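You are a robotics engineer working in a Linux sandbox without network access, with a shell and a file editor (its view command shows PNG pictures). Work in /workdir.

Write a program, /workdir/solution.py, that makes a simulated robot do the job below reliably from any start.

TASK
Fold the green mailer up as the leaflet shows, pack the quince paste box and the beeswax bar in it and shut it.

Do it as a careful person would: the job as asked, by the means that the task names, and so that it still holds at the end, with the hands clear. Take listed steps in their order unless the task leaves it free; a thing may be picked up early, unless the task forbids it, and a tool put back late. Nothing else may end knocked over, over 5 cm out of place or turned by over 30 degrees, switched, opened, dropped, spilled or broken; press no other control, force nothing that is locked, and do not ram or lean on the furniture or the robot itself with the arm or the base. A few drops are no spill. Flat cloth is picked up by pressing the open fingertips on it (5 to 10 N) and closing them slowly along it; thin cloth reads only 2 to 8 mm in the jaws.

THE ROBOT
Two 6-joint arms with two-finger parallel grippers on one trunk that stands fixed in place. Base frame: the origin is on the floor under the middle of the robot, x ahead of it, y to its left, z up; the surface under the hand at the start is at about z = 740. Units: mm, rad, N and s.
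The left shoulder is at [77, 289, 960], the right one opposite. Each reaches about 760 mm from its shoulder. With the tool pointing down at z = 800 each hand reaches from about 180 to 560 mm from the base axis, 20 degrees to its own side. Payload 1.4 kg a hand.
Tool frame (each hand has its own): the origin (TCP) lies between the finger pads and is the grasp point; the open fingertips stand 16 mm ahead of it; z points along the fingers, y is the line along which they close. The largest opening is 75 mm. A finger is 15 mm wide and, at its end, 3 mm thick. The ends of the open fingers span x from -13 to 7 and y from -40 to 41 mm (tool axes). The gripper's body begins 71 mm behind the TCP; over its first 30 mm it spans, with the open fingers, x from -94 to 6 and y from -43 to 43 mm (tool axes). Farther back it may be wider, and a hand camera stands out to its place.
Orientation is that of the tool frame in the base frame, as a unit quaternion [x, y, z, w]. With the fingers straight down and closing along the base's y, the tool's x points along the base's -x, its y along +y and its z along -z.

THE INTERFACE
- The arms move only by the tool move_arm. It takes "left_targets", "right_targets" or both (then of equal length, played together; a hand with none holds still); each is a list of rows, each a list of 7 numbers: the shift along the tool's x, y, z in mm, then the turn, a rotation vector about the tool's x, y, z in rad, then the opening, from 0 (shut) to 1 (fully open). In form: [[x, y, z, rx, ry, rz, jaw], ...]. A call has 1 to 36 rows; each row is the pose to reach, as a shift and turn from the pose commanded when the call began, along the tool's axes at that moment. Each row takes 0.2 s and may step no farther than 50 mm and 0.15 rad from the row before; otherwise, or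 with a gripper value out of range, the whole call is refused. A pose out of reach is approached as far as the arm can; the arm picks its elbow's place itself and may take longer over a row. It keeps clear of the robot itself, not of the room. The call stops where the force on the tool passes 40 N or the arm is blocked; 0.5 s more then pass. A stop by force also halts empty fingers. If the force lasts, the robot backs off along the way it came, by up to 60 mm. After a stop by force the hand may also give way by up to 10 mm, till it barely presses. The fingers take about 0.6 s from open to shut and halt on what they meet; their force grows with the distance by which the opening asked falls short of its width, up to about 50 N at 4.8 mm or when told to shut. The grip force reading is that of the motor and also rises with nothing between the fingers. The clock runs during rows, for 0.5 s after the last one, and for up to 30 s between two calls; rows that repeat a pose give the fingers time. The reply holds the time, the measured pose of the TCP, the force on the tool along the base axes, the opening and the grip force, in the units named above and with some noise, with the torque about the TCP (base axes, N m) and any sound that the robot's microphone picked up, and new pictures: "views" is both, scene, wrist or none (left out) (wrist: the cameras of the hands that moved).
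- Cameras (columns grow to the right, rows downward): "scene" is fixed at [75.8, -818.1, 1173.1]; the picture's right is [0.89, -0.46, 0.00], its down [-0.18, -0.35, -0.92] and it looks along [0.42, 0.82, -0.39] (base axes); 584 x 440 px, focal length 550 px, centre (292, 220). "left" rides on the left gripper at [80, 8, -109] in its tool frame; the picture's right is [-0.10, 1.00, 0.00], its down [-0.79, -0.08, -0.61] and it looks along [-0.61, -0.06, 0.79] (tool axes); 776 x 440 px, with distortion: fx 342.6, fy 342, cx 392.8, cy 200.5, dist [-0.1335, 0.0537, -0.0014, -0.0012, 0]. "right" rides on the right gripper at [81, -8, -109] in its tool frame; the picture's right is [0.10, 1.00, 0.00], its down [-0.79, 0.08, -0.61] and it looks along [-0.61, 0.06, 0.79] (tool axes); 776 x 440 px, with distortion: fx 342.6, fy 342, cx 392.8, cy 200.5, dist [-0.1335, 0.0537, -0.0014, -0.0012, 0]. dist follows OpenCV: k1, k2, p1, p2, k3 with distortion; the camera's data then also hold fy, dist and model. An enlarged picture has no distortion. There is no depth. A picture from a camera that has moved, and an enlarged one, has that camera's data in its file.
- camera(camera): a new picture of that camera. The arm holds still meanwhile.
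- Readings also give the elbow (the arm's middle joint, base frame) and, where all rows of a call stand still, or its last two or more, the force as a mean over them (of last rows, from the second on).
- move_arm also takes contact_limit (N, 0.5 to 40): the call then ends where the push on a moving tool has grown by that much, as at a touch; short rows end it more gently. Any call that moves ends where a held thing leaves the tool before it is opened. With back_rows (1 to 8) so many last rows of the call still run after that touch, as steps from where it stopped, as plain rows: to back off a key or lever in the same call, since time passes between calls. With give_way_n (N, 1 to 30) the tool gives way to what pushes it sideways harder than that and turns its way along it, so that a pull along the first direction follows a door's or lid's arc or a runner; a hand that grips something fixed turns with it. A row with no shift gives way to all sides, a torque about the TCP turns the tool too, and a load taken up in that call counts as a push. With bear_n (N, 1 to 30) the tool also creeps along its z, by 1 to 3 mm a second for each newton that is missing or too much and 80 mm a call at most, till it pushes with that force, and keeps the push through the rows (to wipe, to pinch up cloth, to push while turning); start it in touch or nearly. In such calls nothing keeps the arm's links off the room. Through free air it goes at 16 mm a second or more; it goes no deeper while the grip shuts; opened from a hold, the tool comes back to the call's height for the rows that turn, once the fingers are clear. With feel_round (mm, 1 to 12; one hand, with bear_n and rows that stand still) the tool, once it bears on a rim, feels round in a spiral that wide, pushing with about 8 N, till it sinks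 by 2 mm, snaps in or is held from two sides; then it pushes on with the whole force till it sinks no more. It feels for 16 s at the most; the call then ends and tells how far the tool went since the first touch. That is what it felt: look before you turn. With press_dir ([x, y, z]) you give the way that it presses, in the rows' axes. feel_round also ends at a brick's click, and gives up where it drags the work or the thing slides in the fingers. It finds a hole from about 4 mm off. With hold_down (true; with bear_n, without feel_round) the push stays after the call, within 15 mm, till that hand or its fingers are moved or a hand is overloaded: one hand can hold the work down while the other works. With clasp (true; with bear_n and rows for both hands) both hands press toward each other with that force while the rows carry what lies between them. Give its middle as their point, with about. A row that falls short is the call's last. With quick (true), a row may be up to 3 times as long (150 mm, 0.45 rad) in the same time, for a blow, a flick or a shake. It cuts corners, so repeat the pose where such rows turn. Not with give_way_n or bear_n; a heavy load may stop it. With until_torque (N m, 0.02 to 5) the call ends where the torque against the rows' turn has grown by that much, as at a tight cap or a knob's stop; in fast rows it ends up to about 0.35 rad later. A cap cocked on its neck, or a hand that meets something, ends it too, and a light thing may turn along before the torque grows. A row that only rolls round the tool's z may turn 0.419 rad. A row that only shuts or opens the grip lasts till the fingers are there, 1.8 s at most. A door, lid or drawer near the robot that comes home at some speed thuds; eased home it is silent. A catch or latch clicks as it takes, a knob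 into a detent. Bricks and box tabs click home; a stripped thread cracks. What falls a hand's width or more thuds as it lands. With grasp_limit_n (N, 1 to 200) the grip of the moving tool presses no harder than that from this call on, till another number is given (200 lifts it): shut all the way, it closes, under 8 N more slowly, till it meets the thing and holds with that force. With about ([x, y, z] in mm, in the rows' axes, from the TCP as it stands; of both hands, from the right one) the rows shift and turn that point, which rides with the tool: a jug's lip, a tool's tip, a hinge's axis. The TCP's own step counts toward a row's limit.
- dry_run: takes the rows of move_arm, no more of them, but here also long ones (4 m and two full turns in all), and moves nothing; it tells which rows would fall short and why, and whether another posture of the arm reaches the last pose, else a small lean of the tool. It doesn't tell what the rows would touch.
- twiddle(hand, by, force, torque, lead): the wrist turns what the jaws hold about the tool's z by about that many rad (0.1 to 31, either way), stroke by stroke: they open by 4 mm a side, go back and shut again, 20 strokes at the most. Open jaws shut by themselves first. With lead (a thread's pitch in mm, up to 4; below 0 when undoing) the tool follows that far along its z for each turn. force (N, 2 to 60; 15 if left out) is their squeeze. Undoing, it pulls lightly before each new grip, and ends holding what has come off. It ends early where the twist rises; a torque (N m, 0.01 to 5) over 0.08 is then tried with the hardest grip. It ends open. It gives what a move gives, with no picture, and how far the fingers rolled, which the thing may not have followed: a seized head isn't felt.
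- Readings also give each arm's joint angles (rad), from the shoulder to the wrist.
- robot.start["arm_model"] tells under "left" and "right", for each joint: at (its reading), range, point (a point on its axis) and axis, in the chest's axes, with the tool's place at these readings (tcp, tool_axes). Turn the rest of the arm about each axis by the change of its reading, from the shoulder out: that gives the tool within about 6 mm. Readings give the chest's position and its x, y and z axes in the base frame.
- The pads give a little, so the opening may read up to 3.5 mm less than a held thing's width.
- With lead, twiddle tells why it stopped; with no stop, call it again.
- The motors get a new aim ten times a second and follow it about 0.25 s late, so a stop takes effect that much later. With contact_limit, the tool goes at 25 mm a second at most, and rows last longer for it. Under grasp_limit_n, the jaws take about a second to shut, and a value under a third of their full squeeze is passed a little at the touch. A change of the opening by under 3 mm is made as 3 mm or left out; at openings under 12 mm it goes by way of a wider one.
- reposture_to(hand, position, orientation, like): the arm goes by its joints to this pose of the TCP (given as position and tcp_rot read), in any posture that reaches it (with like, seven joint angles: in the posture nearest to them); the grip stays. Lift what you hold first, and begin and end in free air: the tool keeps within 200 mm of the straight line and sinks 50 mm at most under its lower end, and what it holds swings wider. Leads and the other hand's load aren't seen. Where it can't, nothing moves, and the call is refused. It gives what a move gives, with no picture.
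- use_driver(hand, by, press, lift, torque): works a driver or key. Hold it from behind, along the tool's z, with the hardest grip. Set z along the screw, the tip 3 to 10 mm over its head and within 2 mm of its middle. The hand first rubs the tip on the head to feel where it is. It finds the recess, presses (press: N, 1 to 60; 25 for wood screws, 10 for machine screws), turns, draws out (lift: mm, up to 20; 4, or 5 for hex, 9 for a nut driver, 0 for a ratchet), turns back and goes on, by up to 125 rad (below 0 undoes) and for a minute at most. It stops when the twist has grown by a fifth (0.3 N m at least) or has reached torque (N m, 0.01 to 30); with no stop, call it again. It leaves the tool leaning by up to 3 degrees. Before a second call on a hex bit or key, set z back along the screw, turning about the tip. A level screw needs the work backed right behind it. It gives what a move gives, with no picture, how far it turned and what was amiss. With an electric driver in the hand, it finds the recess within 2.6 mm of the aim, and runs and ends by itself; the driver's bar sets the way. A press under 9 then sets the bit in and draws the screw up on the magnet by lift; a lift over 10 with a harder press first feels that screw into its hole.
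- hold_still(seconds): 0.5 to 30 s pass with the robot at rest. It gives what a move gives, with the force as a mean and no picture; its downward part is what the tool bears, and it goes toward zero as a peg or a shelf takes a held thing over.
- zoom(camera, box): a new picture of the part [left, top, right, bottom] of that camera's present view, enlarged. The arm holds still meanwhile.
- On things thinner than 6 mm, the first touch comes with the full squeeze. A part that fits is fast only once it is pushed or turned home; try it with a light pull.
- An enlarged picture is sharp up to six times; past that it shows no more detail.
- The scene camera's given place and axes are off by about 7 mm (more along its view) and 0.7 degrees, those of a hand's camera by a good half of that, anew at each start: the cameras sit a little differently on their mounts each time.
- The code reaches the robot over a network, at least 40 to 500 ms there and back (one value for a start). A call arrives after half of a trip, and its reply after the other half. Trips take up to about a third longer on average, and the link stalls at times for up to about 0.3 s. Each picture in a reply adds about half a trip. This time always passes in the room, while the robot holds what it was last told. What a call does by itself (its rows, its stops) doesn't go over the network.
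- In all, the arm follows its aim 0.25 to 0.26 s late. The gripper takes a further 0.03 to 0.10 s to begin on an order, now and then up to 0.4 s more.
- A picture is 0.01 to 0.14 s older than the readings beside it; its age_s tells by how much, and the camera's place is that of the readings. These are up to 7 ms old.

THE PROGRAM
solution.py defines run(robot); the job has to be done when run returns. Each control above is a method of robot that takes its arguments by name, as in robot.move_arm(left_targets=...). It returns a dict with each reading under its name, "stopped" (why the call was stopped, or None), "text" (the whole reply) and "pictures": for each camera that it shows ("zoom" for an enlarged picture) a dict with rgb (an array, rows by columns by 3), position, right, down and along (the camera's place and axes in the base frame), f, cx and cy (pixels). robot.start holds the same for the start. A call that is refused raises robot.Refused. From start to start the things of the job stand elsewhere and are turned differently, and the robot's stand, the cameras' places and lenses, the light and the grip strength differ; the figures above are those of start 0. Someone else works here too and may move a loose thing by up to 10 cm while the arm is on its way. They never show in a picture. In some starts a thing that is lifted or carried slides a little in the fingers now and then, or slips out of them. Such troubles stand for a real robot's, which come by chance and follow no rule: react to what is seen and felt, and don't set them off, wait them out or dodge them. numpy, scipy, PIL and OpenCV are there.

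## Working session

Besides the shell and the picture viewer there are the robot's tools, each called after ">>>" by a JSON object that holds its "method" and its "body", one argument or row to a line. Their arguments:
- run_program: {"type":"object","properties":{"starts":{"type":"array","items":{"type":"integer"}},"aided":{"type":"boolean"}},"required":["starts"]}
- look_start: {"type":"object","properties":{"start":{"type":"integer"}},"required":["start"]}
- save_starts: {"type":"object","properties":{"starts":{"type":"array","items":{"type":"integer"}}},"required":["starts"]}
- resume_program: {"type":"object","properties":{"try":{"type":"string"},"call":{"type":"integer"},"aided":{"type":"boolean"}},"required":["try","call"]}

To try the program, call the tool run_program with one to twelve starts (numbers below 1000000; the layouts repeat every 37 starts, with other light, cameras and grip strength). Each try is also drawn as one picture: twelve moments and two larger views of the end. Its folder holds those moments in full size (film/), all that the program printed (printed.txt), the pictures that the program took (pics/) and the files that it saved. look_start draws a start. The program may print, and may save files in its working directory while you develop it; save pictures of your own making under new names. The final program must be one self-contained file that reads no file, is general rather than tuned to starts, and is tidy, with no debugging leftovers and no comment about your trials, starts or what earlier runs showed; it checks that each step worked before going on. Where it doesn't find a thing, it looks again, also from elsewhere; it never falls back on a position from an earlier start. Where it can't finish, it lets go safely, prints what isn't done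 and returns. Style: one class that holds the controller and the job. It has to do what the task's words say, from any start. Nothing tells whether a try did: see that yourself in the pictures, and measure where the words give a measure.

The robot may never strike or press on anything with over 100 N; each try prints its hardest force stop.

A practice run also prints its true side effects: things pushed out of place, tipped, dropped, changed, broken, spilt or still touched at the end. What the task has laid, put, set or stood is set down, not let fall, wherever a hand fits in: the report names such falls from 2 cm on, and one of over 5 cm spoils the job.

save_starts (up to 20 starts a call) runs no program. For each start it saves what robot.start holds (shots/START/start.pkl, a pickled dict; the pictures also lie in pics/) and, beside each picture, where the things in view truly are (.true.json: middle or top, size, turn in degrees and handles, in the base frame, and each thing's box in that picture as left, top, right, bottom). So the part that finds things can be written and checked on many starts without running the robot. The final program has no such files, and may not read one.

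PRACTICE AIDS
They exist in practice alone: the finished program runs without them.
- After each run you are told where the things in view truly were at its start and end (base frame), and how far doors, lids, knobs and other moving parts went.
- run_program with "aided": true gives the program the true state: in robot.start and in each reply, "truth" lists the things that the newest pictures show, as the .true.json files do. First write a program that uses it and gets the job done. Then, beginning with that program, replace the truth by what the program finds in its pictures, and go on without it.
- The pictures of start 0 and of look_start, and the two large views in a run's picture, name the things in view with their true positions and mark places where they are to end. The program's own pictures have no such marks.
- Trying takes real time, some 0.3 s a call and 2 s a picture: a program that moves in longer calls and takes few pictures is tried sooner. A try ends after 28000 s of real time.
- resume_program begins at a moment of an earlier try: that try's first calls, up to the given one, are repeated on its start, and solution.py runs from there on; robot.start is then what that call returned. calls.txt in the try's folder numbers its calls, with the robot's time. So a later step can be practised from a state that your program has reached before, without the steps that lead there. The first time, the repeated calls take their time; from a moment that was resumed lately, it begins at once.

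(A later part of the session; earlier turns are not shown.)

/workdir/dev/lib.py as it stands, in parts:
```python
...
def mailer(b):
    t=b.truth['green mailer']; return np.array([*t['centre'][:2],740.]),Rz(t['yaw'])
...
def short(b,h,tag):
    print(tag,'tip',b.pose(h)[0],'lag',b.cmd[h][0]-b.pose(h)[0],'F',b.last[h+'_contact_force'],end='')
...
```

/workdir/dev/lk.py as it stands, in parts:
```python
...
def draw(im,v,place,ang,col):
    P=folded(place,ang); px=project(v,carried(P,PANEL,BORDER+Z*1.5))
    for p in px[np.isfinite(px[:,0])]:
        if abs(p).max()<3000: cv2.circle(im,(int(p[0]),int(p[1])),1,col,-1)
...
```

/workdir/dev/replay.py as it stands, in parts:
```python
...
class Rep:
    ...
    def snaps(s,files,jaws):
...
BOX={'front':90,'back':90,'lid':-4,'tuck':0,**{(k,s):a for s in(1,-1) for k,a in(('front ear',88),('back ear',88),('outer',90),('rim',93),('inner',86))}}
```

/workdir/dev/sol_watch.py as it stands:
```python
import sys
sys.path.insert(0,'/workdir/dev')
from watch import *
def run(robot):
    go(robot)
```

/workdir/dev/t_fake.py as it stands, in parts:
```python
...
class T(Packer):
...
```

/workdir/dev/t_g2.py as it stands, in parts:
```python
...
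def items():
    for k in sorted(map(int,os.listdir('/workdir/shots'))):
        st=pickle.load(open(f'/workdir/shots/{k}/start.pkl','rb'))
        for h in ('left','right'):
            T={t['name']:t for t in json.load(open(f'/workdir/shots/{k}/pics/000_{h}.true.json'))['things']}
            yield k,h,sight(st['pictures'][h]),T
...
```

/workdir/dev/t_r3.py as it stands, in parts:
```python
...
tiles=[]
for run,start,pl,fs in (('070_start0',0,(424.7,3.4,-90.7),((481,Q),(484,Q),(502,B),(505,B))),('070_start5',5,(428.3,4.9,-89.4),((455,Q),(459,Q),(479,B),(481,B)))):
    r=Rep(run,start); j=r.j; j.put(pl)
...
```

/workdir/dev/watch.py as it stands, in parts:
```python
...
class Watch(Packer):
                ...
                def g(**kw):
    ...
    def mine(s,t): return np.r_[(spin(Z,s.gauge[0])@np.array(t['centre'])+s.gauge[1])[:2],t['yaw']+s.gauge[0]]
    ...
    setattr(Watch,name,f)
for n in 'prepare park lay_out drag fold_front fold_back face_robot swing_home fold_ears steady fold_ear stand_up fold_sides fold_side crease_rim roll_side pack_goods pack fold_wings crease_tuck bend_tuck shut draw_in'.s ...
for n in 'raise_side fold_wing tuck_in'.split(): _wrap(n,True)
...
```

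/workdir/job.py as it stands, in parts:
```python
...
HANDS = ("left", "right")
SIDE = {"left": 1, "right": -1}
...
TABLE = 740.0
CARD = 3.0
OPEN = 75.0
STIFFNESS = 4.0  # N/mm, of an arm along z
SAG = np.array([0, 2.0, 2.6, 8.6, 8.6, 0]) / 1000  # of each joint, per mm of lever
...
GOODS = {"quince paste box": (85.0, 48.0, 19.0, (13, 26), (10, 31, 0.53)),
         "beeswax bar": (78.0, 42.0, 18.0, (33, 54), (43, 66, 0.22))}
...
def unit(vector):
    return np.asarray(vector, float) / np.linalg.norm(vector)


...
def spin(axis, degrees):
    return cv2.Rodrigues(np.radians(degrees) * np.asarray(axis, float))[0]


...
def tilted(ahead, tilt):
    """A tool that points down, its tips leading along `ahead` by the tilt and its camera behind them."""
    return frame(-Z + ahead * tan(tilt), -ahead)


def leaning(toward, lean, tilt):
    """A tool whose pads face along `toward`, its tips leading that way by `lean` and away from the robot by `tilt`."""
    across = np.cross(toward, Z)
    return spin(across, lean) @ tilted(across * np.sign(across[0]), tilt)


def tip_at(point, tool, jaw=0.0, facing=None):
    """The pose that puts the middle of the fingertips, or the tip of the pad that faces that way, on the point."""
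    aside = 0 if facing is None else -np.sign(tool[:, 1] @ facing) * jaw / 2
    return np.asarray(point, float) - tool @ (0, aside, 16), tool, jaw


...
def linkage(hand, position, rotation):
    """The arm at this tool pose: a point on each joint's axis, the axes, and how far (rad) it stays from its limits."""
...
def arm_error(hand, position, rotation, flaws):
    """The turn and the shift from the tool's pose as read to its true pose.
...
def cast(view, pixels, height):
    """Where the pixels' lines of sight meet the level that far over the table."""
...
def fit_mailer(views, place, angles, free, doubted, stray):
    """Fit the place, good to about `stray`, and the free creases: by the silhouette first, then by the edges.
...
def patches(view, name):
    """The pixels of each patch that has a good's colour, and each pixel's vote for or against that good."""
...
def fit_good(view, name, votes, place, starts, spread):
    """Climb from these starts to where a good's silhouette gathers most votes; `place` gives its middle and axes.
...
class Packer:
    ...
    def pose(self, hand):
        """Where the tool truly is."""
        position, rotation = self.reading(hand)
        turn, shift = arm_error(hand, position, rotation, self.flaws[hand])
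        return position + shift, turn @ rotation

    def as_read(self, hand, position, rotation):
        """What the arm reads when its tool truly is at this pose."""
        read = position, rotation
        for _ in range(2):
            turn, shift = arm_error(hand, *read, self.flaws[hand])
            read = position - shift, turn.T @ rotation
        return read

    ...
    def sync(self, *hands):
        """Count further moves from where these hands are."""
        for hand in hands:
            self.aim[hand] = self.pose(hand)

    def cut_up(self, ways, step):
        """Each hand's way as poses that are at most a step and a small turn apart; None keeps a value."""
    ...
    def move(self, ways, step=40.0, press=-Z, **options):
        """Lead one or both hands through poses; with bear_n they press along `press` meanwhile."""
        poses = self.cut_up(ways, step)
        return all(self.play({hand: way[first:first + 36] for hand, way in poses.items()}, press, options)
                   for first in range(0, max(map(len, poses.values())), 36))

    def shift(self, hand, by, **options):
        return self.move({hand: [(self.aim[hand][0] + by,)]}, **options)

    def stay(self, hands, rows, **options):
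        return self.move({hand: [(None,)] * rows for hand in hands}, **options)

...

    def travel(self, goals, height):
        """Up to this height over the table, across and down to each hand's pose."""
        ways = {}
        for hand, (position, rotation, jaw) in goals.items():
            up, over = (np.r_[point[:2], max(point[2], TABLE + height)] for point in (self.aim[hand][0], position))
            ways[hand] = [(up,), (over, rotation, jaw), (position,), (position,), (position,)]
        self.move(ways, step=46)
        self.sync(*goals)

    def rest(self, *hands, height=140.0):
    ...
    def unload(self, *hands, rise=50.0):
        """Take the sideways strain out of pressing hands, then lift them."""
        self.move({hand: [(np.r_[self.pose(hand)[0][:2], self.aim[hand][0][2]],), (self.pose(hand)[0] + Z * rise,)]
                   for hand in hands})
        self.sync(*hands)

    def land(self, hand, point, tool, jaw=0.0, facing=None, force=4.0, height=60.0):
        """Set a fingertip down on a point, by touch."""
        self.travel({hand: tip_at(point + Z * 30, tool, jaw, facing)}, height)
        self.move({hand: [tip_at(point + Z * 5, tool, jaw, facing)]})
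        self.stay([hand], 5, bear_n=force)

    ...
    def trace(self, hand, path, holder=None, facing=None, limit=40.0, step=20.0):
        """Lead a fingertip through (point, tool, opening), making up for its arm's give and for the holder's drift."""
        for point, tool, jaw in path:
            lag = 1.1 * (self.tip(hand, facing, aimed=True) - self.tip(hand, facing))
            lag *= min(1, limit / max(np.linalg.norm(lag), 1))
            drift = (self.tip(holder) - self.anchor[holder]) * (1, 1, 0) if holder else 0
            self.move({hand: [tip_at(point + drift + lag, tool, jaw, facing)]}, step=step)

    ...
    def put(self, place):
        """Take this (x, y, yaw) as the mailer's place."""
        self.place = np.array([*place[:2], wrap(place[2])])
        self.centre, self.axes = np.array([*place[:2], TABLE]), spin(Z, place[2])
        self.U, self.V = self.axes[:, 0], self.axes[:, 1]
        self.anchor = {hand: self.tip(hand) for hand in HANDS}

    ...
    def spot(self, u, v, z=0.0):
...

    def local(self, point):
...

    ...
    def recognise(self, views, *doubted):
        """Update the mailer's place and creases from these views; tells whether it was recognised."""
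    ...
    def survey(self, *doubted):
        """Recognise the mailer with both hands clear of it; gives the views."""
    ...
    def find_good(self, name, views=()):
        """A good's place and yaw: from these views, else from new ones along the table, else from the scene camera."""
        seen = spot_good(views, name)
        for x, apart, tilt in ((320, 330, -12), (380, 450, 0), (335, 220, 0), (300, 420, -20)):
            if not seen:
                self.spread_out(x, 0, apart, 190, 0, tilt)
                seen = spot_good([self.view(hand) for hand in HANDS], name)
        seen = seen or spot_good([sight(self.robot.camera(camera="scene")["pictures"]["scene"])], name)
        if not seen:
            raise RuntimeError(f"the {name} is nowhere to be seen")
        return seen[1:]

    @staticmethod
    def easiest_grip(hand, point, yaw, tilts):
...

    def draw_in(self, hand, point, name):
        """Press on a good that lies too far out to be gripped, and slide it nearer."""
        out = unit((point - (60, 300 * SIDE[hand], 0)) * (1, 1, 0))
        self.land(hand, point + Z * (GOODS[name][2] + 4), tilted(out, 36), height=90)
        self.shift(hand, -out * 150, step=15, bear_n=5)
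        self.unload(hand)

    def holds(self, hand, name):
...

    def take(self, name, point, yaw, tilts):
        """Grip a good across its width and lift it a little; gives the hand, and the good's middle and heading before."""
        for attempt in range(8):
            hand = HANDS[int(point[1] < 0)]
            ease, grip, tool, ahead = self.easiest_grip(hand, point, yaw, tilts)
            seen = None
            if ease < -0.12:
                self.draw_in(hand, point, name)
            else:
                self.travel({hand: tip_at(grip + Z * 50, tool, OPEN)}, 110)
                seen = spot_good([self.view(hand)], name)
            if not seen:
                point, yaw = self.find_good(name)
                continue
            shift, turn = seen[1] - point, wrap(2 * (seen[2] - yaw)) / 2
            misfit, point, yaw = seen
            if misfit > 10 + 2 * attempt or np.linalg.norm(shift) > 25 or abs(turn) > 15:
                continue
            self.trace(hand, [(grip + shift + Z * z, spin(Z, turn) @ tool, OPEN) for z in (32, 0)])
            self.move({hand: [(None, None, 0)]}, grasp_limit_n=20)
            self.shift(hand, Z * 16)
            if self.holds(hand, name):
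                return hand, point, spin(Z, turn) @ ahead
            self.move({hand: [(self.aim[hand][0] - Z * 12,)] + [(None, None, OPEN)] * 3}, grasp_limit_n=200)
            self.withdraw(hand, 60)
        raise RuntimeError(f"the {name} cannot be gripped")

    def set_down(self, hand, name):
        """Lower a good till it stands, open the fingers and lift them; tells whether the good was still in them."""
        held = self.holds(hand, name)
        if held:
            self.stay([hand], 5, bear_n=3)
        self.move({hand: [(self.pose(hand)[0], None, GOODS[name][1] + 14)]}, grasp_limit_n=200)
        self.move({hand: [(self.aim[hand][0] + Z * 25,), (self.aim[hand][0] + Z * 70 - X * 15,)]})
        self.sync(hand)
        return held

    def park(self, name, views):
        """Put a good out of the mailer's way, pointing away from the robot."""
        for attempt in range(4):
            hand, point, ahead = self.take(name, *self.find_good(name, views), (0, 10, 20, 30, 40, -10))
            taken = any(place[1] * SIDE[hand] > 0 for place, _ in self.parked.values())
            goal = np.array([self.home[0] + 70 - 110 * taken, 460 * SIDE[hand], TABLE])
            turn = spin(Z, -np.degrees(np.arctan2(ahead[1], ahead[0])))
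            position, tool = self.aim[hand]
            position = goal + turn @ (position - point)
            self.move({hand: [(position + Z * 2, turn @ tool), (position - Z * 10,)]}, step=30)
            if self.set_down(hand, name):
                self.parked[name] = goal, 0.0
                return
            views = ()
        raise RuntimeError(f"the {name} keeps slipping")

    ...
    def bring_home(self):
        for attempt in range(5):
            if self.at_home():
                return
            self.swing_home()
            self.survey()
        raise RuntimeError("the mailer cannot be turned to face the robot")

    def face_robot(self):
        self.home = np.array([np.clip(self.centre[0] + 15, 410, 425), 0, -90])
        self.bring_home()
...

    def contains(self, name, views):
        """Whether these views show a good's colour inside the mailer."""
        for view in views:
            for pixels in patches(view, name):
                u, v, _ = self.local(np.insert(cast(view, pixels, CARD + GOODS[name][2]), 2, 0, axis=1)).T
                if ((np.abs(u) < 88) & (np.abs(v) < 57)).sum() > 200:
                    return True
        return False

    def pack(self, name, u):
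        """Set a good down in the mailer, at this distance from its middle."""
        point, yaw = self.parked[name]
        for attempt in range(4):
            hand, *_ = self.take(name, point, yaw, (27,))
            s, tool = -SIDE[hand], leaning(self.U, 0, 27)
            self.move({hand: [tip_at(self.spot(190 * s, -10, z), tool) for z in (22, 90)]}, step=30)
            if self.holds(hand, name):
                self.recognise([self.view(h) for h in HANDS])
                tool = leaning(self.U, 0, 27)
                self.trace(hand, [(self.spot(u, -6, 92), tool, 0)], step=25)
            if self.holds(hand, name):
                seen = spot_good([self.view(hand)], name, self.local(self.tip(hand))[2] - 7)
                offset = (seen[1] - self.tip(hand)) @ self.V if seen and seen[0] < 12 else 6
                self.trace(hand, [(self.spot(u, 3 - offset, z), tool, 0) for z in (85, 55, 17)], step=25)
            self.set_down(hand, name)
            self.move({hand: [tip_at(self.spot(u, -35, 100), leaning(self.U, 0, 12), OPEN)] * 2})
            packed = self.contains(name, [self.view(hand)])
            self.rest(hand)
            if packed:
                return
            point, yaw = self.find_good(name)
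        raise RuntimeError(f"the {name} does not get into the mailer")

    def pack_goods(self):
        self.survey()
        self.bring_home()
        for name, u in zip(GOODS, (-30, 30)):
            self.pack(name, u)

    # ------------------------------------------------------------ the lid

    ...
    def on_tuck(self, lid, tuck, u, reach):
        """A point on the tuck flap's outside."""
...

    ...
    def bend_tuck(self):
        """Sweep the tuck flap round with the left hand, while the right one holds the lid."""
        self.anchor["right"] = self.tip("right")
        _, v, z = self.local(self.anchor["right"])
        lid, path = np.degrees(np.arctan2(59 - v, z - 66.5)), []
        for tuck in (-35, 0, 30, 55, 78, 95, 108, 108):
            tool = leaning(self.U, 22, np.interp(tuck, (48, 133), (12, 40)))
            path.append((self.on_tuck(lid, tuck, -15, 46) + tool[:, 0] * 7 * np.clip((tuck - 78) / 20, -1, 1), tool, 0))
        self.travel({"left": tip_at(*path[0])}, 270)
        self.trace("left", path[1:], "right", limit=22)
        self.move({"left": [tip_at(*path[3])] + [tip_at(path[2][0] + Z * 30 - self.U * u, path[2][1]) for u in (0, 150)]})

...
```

```bash
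cd /workdir; python3 - <<'E'
s=open('job.py').read()
def rep(a,b,n=1):
    global s
    assert s.count(a)==n,(s.count(a),a)
    s=s.replace(a,b)
# --- travel around the limits
rep('''    def travel(self, goals, height):
        """Up to this height over the table, across and down to each hand's pose."""
        ways = {}
        for hand, (position, rotation, jaw) in goals.items():
            up, over = (np.r_[point[:2], max(point[2], TABLE + height)] for point in (self.aim[hand][0], position))
            ways[hand] = [(up,), (over, rotation, jaw), (position,), (position,), (position,)]
        self.move(ways, step=46)
        self.sync(*goals)
''','''    def eased(self, hand, position, rotation, jaw):
        """The pose, turned as little as it takes to keep the arm's joints off their limits."""
        def margin(rotation):
            return linkage(hand, *self.as_read(hand, position, rotation))[2]

        for _ in range(14):
            if margin(rotation) > 0.05:
                break
            rotation = max((spin(axis, by) @ rotation for axis in (X, Y, Z) for by in (2, -2)), key=margin)
        return position, rotation, jaw

    def travel(self, goals, height):
        """Up to this height over the table, across and down to each hand's pose; higher if that is cut short."""
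        for extra in (0, 30, 60):
            ways = {}
            for hand, (position, rotation, jaw) in goals.items():
                up, over = (np.r_[at[:2], max(at[2], TABLE + height + extra)] for at in (self.aim[hand][0], position))
                ways[hand] = [(up,), (over, rotation, jaw), (position,), (position,), (position,)]
            self.move({hand: [self.eased(hand, *pose) for pose in way] for hand, way in self.cut_up(ways, 45).items()}, 46)
            self.sync(*goals)
            if all(np.linalg.norm(self.aim[hand][0] - goal[0]) < 35 for hand, goal in goals.items()):
                break
''')
# --- goods
rep('''        return seen[1:]

''','''        return seen[1:]

''')
rep('''    def draw_in(self, hand, point, name):
        """Press on a good that lies too far out to be gripped, and slide it nearer."""
        out = unit((point - (60, 300 * SIDE[hand], 0)) * (1, 1, 0))
        self.land(hand, point + Z * (GOODS[name][2] + 4), tilted(out, 36), height=90)
        self.shift(hand, -out * 150, step=15, bear_n=5)
        self.unload(hand)
''','''    def draw(self, hand, point, name, way):
        """Press on a good that cannot be gripped where it lies, and slide it this way."""
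        self.land(hand, point + Z * (GOODS[name][2] + 4), tilted(-way, 36), height=100)
        self.shift(hand, way * 150, step=15, bear_n=5)
        self.unload(hand)
''')
rep('''            if ease < -0.12:
                self.draw_in(hand, point, name)
''','''            if self.angles and abs(point[1] - self.centre[1]) < 180:
                self.draw(hand, point, name, Y * np.sign(point[1] - self.centre[1]))
            elif ease < -0.12:
                self.draw(hand, point, name, unit(((60, 300 * SIDE[hand], 0) - point) * (1, 1, 0)))
''')
rep('''            misfit, point, yaw = seen
            if misfit > 10 + 2 * attempt or np.linalg.norm(shift) > 25 or abs(turn) > 15:
''','''            clear, point, yaw = seen
            if clear < 0.6 - 0.04 * attempt or np.linalg.norm(shift) > 25 or abs(turn) > 15:
''')
rep('''        if held:
            self.stay([hand], 5, bear_n=3)
''','''        if held:
            self.stay([hand], 12, bear_n=3)
''')
rep('''            position = goal + turn @ (position - point)
            self.move({hand: [(position + Z * 2, turn @ tool), (position - Z * 10,)]}, step=30)
''','''            self.move({hand: [(goal + turn @ (position - point) + Z * 2, turn @ tool)]}, step=30)
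''')
a=s.index('    def contains(self, name, views):'); b=s.index('    def pack_goods(self):')
s=s[:a]+'''    def contains(self, name, views):
        """Whether these views show a good's colour inside the mailer."""
        for view in views:
            for pixels in patches(view, name)[0]:
                u, v, _ = self.local(np.insert(cast(view, pixels, CARD + GOODS[name][2]), 2, 0, axis=1)).T
                if ((np.abs(u) < 88) & (np.abs(v) < 57)).sum() > 200:
                    return True
        return False

    def seat(self, hand, name, view):
        """How a held good sits: how far its middle is ahead of the fingertips and under them, and how it is pitched."""
        tip, level = self.tip(hand), self.pose(hand)[1] @ spin(Y, PACKING_TILT)
        return fit_good(view, name, patches(view, name)[1], lambda x: (tip + level @ (-x[0], 0, x[1]), level @ spin(Y, x[2])),
                        [np.array([6, 0, pitch]) for pitch in (-20, 0, 20)], (8, 5, 10))[0]

    def carry_in(self, hand, name, u, leeway):
        """Carry a good over the side wall and down to the base, or back to the table if it has slid in the fingers."""
        def held_at(u, v, z):
            return self.spot(u, v, z), leaning(self.U, 0, PACKING_TILT), 0

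        beside = -220 * SIDE[hand]
        self.move({hand: [tip_at(*held_at(beside, -10, 24))]}, step=30)
        for station in (beside, u):
            if self.holds(hand, name):
                self.trace(hand, [held_at(station, -8, 122)], limit=10, step=25)
            if not self.holds(hand, name):
                return
            views = {h: self.view(h) for h in HANDS}
            self.recognise(list(views.values()))
            ahead, under, pitch = self.seat(hand, name, views[hand])
            low = under + 0.7 * abs(pitch) + 26
            if under > 9 * leeway or abs(pitch) > 10 * leeway:
                self.move({hand: [tip_at(*held_at(beside, -10, z)) for z in (122, low)]}, step=25)
                return
        for z in (115, 85, 55, low):
            if self.holds(hand, name):
                self.trace(hand, [held_at(u, 3 - ahead, z)], limit=10, step=25)

    def pack(self, name, u):
        """Set a good down in the mailer, at this distance from its middle."""
        point, yaw = self.parked[name]
        for attempt in range(7):
            hand, *_ = self.take(name, point, yaw, (PACKING_TILT,))
            self.carry_in(hand, name, u, 1 + attempt / 4)
            self.set_down(hand, name)
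            self.travel({hand: tip_at(self.spot(u, -35, 105), leaning(self.U, 0, 12), OPEN)}, 100)
            views = [self.view(hand)] + self.survey()
            if self.contains(name, views):
                return
            point, yaw = self.find_good(name, views)
        raise RuntimeError(f"the {name} does not get into the mailer")

'''+s[b:]
rep('''        self.survey()
        self.bring_home()
        for name, u in zip(GOODS, (-30, 30)):
            self.pack(name, u)
''','''        self.survey()
        for name, u in zip(GOODS, (-30, 30)):
            self.bring_home()
            self.pack(name, u)
''')
rep('''STIFFNESS = 4.0''','''PACKING_TILT = 27.0
STIFFNESS = 4.0''')
# --- tuck
rep('''        for tuck in (-35, 0, 30, 55, 78, 95, 108, 108):''','''        for tuck in (-35, 0, 14, 26, 38, 55, 78, 95, 108, 108):''')
rep('''self.on_tuck(lid, tuck, -15, 46)''','''self.on_tuck(lid, tuck, -15, 47)''')
rep('''        self.trace("left", path[1:], "right", limit=22)
        self.move({"left": [tip_at(*path[3])] + [tip_at(path[2][0] + Z * 30 - self.U * u, path[2][1]) for u in (0, 150)]})''','''        self.trace("left", path[1:], "right", limit=32)
        self.move({"left": [tip_at(*path[5])] + [tip_at(path[3][0] + Z * 30 - self.U * u, path[3][1]) for u in (0, 150)]})''')
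open('job.py','w').write(s)
w=open('dev/watch.py').read()
w=w.replace("shut draw_in'","shut draw carry_in'").replace("    def contains(s","""    def seat(s,h,name,v):
        r=super().seat(h,name,v); t=s.truth.get(name); print('  seat',r,*((s.local(np.r_[s.mine(t)[:2],t['centre'][2]])-s.local(s.tip(h)),t['tilt']) if t else ())); return r
    def travel(s,goals,height):
        c=s.calls; super().travel(goals,height)
        off={h:(round(np.linalg.norm(s.aim[h][0]-g[0])),round(np.degrees(Rotation.from_matrix(s.aim[h][1].T@g[1]).magnitude()))) for h,g in goals.items()}
        if s.calls>c+1 or any(a>15 or b>6 for a,b in off.values()): print('  !! travel',sys._getframe(1).f_code.co_name,s.calls-c,off)
    def contains(s""")
open('dev/watch.py','w').write(w)
E
cat dev/t_fake.py; python3 dev/t_fake.py | tail -30
```

```text
import sys,pickle,numpy as np
sys.path.insert(0,'/workdir')
import job
from job import *
st=pickle.load(open('/workdir/shots/2/start.pkl','rb'))
class Fake:
    class Refused(Exception): pass
    def __init__(s):
        s.start=dict(st); s.s=dict(st,stopped=None,text=''); s.n=0; s.rows=0; s.pics=0; s.grip=None; s.worst=[]
    def move_arm(s,**k):
        s.n+=1; s.s=dict(s.s,text='click')
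        L=[len(k[h+'_targets']) for h in HANDS if h+'_targets' in k]; assert len(set(L))==1 and L[0]<=36,L; s.rows+=L[0]
        for h in HANDS:
            r=k.get(h+'_targets')
            if not r: continue
            r=np.array(r); assert np.isfinite(r).all()
            d=np.diff(np.vstack([np.zeros(7),r]),axis=0); R=Rotation.from_rotvec(np.vstack([np.zeros(3),r[:,3:6]]))
            assert np.linalg.norm(d[:,:3],axis=1).max()<50 and (R[:-1].inv()*R[1:]).magnitude().max()<0.15,(np.linalg.norm(d[:,:3],axis=1).max(),(R[:-1].inv()*R[1:]).magnitude().max())
            R0=Rotation.from_quat(s.s[h+'_tcp_rot']); p0=np.array(s.s[h+'_position'])
            m=min(slack(h,p0+R0.apply(x[:3]),(R0*Rotation.from_rotvec(x[3:6])).as_matrix()) for x in r)
            if m<-0.03:
                f=sys._getframe(); names=[]
                while f: names.append(f.f_code.co_name); f=f.f_back
                print('   slack',h,round(m,2),[n for n in names if n not in('move_arm','play','<genexpr>','move','<module>','work','run')])
            s.s[h+'_position']=(p0+R0.apply(r[-1,:3])).tolist(); s.s[h+'_tcp_rot']=(R0*Rotation.from_rotvec(r[-1,3:6])).as_quat().tolist()
            s.s[h+'_opening']=max(r[-1,6]*75,5)
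        return s.s
    def hold_still(s,seconds): s.rows+=seconds*5; return s.s
    def camera(s,camera): s.pics+=1; return dict(s.s,pictures=st['pictures'])
class T(Packer):
    def calibrate(s):
        s.put(s.P0); return [],True
    def recognise(s,views,*d):
        if getattr(s,'dragged',0): s.put(s.home); s.dragged=0
        if 'tuck' in d and 'wing' in str(s.angles): s.angles.setdefault('tuck',0)
        for k in d: s.angles.setdefault(k,0)
        if getattr(s,'bent',0) and s.angles['tuck']==0: s.angles['tuck']=50
        if d==('lid','tuck') and s.angles['lid']==10: s.angles['lid']=20
        return True
    def bend_tuck(s): super().bend_tuck(); s.bent=1
    def drag(s): super().drag(); s.dragged=1
    def view(s,h): s.robot.pics+=1; return None
    def holds(s,h,n): return True
    def contains(s,*a): return True
    def raise_side(s,*a): super().raise_side(*a); return True
    def find_good(s,name,views=()): return G[name],20.
G={'quince paste box':np.array([400,250,740.]),'beeswax bar':np.array([420,-300,740.])}
cur=[None]
def sg(views,name,floor=0):
    return (1,cur[0] if cur[0] is not None else G[name],cur[1])
job.spot_good=sg
_t=Packer.take
def take(s,name,point,yaw,tilts):
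    cur[:]=[point,yaw]; return _t(s,name,point,yaw,tilts)
T.take=take
for P0 in ([420,-50,30],[400,30,150]):
    r=Fake(); j=T(r); j.P0=np.array(P0,float); job.search_blank=lambda v:j.place
    for what,f in j.steps():
        f(); print(what,r.n,'calls',round(r.rows*.2+r.n*.8),'s',r.pics,'pics')
    j.let_go()
clear a place for the mailer 27 calls 46 s 6 pics
fold the front wall 57 calls 93 s 10 pics
fold the back wall 87 calls 161 s 15 pics
turn the mailer 102 calls 188 s 19 pics
fold the ears 155 calls 278 s 25 pics
fold the side walls 288 calls 503 s 34 picsTraceback (most recent call last):
  File "/workdir/dev/t_fake.py", line 59, in <module>
    f(); print(what,r.n,'calls',round(r.rows*.2+r.n*.8),'s',r.pics,'pics')
    ~^^
  File "/workdir/job.py", line 1304, in pack_goods
    self.pack(name, u)
    ~~~~~~~~~^^^^^^^^^
  File "/workdir/job.py", line 1291, in pack
    self.carry_in(hand, name, u, 1 + attempt / 4)
    ~~~~~~~~~~~~~^^^^^^^^^^^^^^^^^^^^^^^^^^^^^^^^
  File "/workdir/job.py", line 1277, in carry_in
    ahead, under, pitch = self.seat(hand, name, views[hand])
                          ~~~~~~~~~^^^^^^^^^^^^^^^^^^^^^^^^^
  File "/workdir/job.py", line 1260, in seat
    return fit_good(view, name, patches(view, name)[1], lambda x: (tip + level @ (-x[0], 0, x[1]), level @ spin(Y, x[2])),
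                                ~~~~~~~^^^^^^^^^^^^
  File "/workdir/job.py", line 410, in patches
    blurred = cv2.GaussianBlur(np.float32(view["rgb"]) / 255, (0, 0), 0.7)
                                          ~~~~^^^^^^^
TypeError: 'NoneType' object is not subscriptable
```

```bash
cd /workdir; python3 - <<'E'
s=open('job.py').read()
a='''            point, yaw = self.find_good(name, views)
        raise RuntimeError(f"the {name} does not get into the mailer")'''
assert a in s
s=s.replace(a,'''            point, yaw = self.find_good(name, views)
            if (np.abs(self.local(point)[:2]) < (80, 50)).all():
                return
        raise RuntimeError(f"the {name} does not get into the mailer")''')
open('job.py','w').write(s)
t=open('dev/t_fake.py').read()
t=t.replace("    def contains(s,*a)","    def seat(s,*a): return 6,0,0\n    def contains(s,*a)")
open('dev/t_fake.py','w').write(t)
E
python3 dev/t_fake.py | tail -30; cat > dev/t_r4.py <<'E'
from replay import *
r=Rep('070_start5',5); j=r.j; j.put((428.3,4.9,-89.4))
v=r.snaps([568],75)[0]; h='right'; t,s=arm_error(h,*v['tool'],j.flaws[h]); j.aim[h]=(v['tool'][0]+s,t@v['tool'][1])
goal=tip_at((353,-238,TABLE+150),leaning(Y,22,0),OPEN)
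for p in j.cut_up({h:[goal]},45)[h]:
    e=j.eased(h,*p); print(p[0],round(linkage(h,*j.as_read(h,*p[:2]))[2],2),round(linkage(h,*j.as_read(h,*e[:2]))[2],2),round(np.degrees(Rotation.from_matrix(p[1].T@e[1]).magnitude())))
j.angles=dict(BOX); j.loose=('lid',)
for fs,jaws in (((459,456),(49,75)),((467,456),(75,75))):
    j.put((428.3,4.9,-89.4)); print(fit_mailer(r.views(fs,jaws),j.place,j.angles,['lid'],(),12))
r=Rep('070_start0',0); j=r.j; j.angles=dict(BOX)
for fs,jaws in (((505,501),(43,75)),):
    j.put((424,-55,-99)); print(fit_mailer(r.views(fs,jaws),j.place,j.angles,['lid'],(),12), fit_mailer(r.views((517,518),75),j.place,j.angles,['lid'],(),12))
E
cd dev; python3 t_r4.py
```

```text
clear a place for the mailer 27 calls 46 s 6 pics
fold the front wall 57 calls 93 s 10 pics
fold the back wall 87 calls 161 s 15 pics
turn the mailer 102 calls 188 s 19 pics
fold the ears 155 calls 278 s 25 pics
fold the side walls 288 calls 503 s 34 pics
pack the goods 326 calls 565 s 52 pics
crease the tuck flap 353 calls 609 s 57 pics
fold the wings 405 calls 694 s 67 pics
shut the lid 432 calls 758 s 70 pics
clear a place for the mailer 27 calls 47 s 6 pics
fold the front wall 57 calls 94 s 10 pics
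fold the back wall 87 calls 161 s 15 pics
turn the mailer 102 calls 188 s 19 pics
fold the ears 155 calls 278 s 25 pics
fold the side walls 288 calls 503 s 34 pics
pack the goods 326 calls 565 s 52 pics
crease the tuck flap 353 calls 608 s 57 pics
fold the wings 405 calls 694 s 67 pics
shut the lid 432 calls 757 s 70 pics
[ 505.8 -173.9  952.8] -0.02 0.05 2
[ 493.1 -179.7  948.8] -0.03 0.1 4
[ 480.4 -185.5  944.8] -0.02 0.1 4
[ 467.6 -191.4  940.8] 0.0 0.06 2
[ 454.9 -197.2  936.8] 0.04 0.09 2
[ 442.2 -203.1  932.8] 0.08 0.08 0
[ 429.4 -208.9  928.8] 0.13 0.13 0
[ 416.7 -214.8  924.8] 0.19 0.19 0
[ 403.9 -220.6  920.8] 0.25 0.25 0
[ 391.2 -226.5  916.8] 0.31 0.31 0
[ 378.5 -232.3  912.8] 0.37 0.37 0
[ 365.7 -238.1  908.8] 0.44 0.44 0
[ 353.  -244.   904.8] 0.51 0.51 0
(np.float64(0.8248730964467005), array([425.6,   2.4, -90.2]), {'lid': np.float64(-1.5263188936163488)})
(np.float64(0.8571428571428571), array([426.5,   3.1, -90.1]), {'lid': np.float64(-1.1279248915336915)})
(np.float64(0.6655844155844156), array([ 432.3,  -57.5, -100. ]), {'lid': np.float64(-3.7226296542596575)}) (np.float64(0.8730964467005076), array([433. , -58. , -99.9]), {'lid': np.float64(-2.7445488283548127)})
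```

```bash
cd /workdir; sed -i 's/if margin(rotation) > 0.05:/if margin(rotation) > 0.09:/' job.py; cp dev/sol_watch.py solution.py
```

```text
(no output)
```

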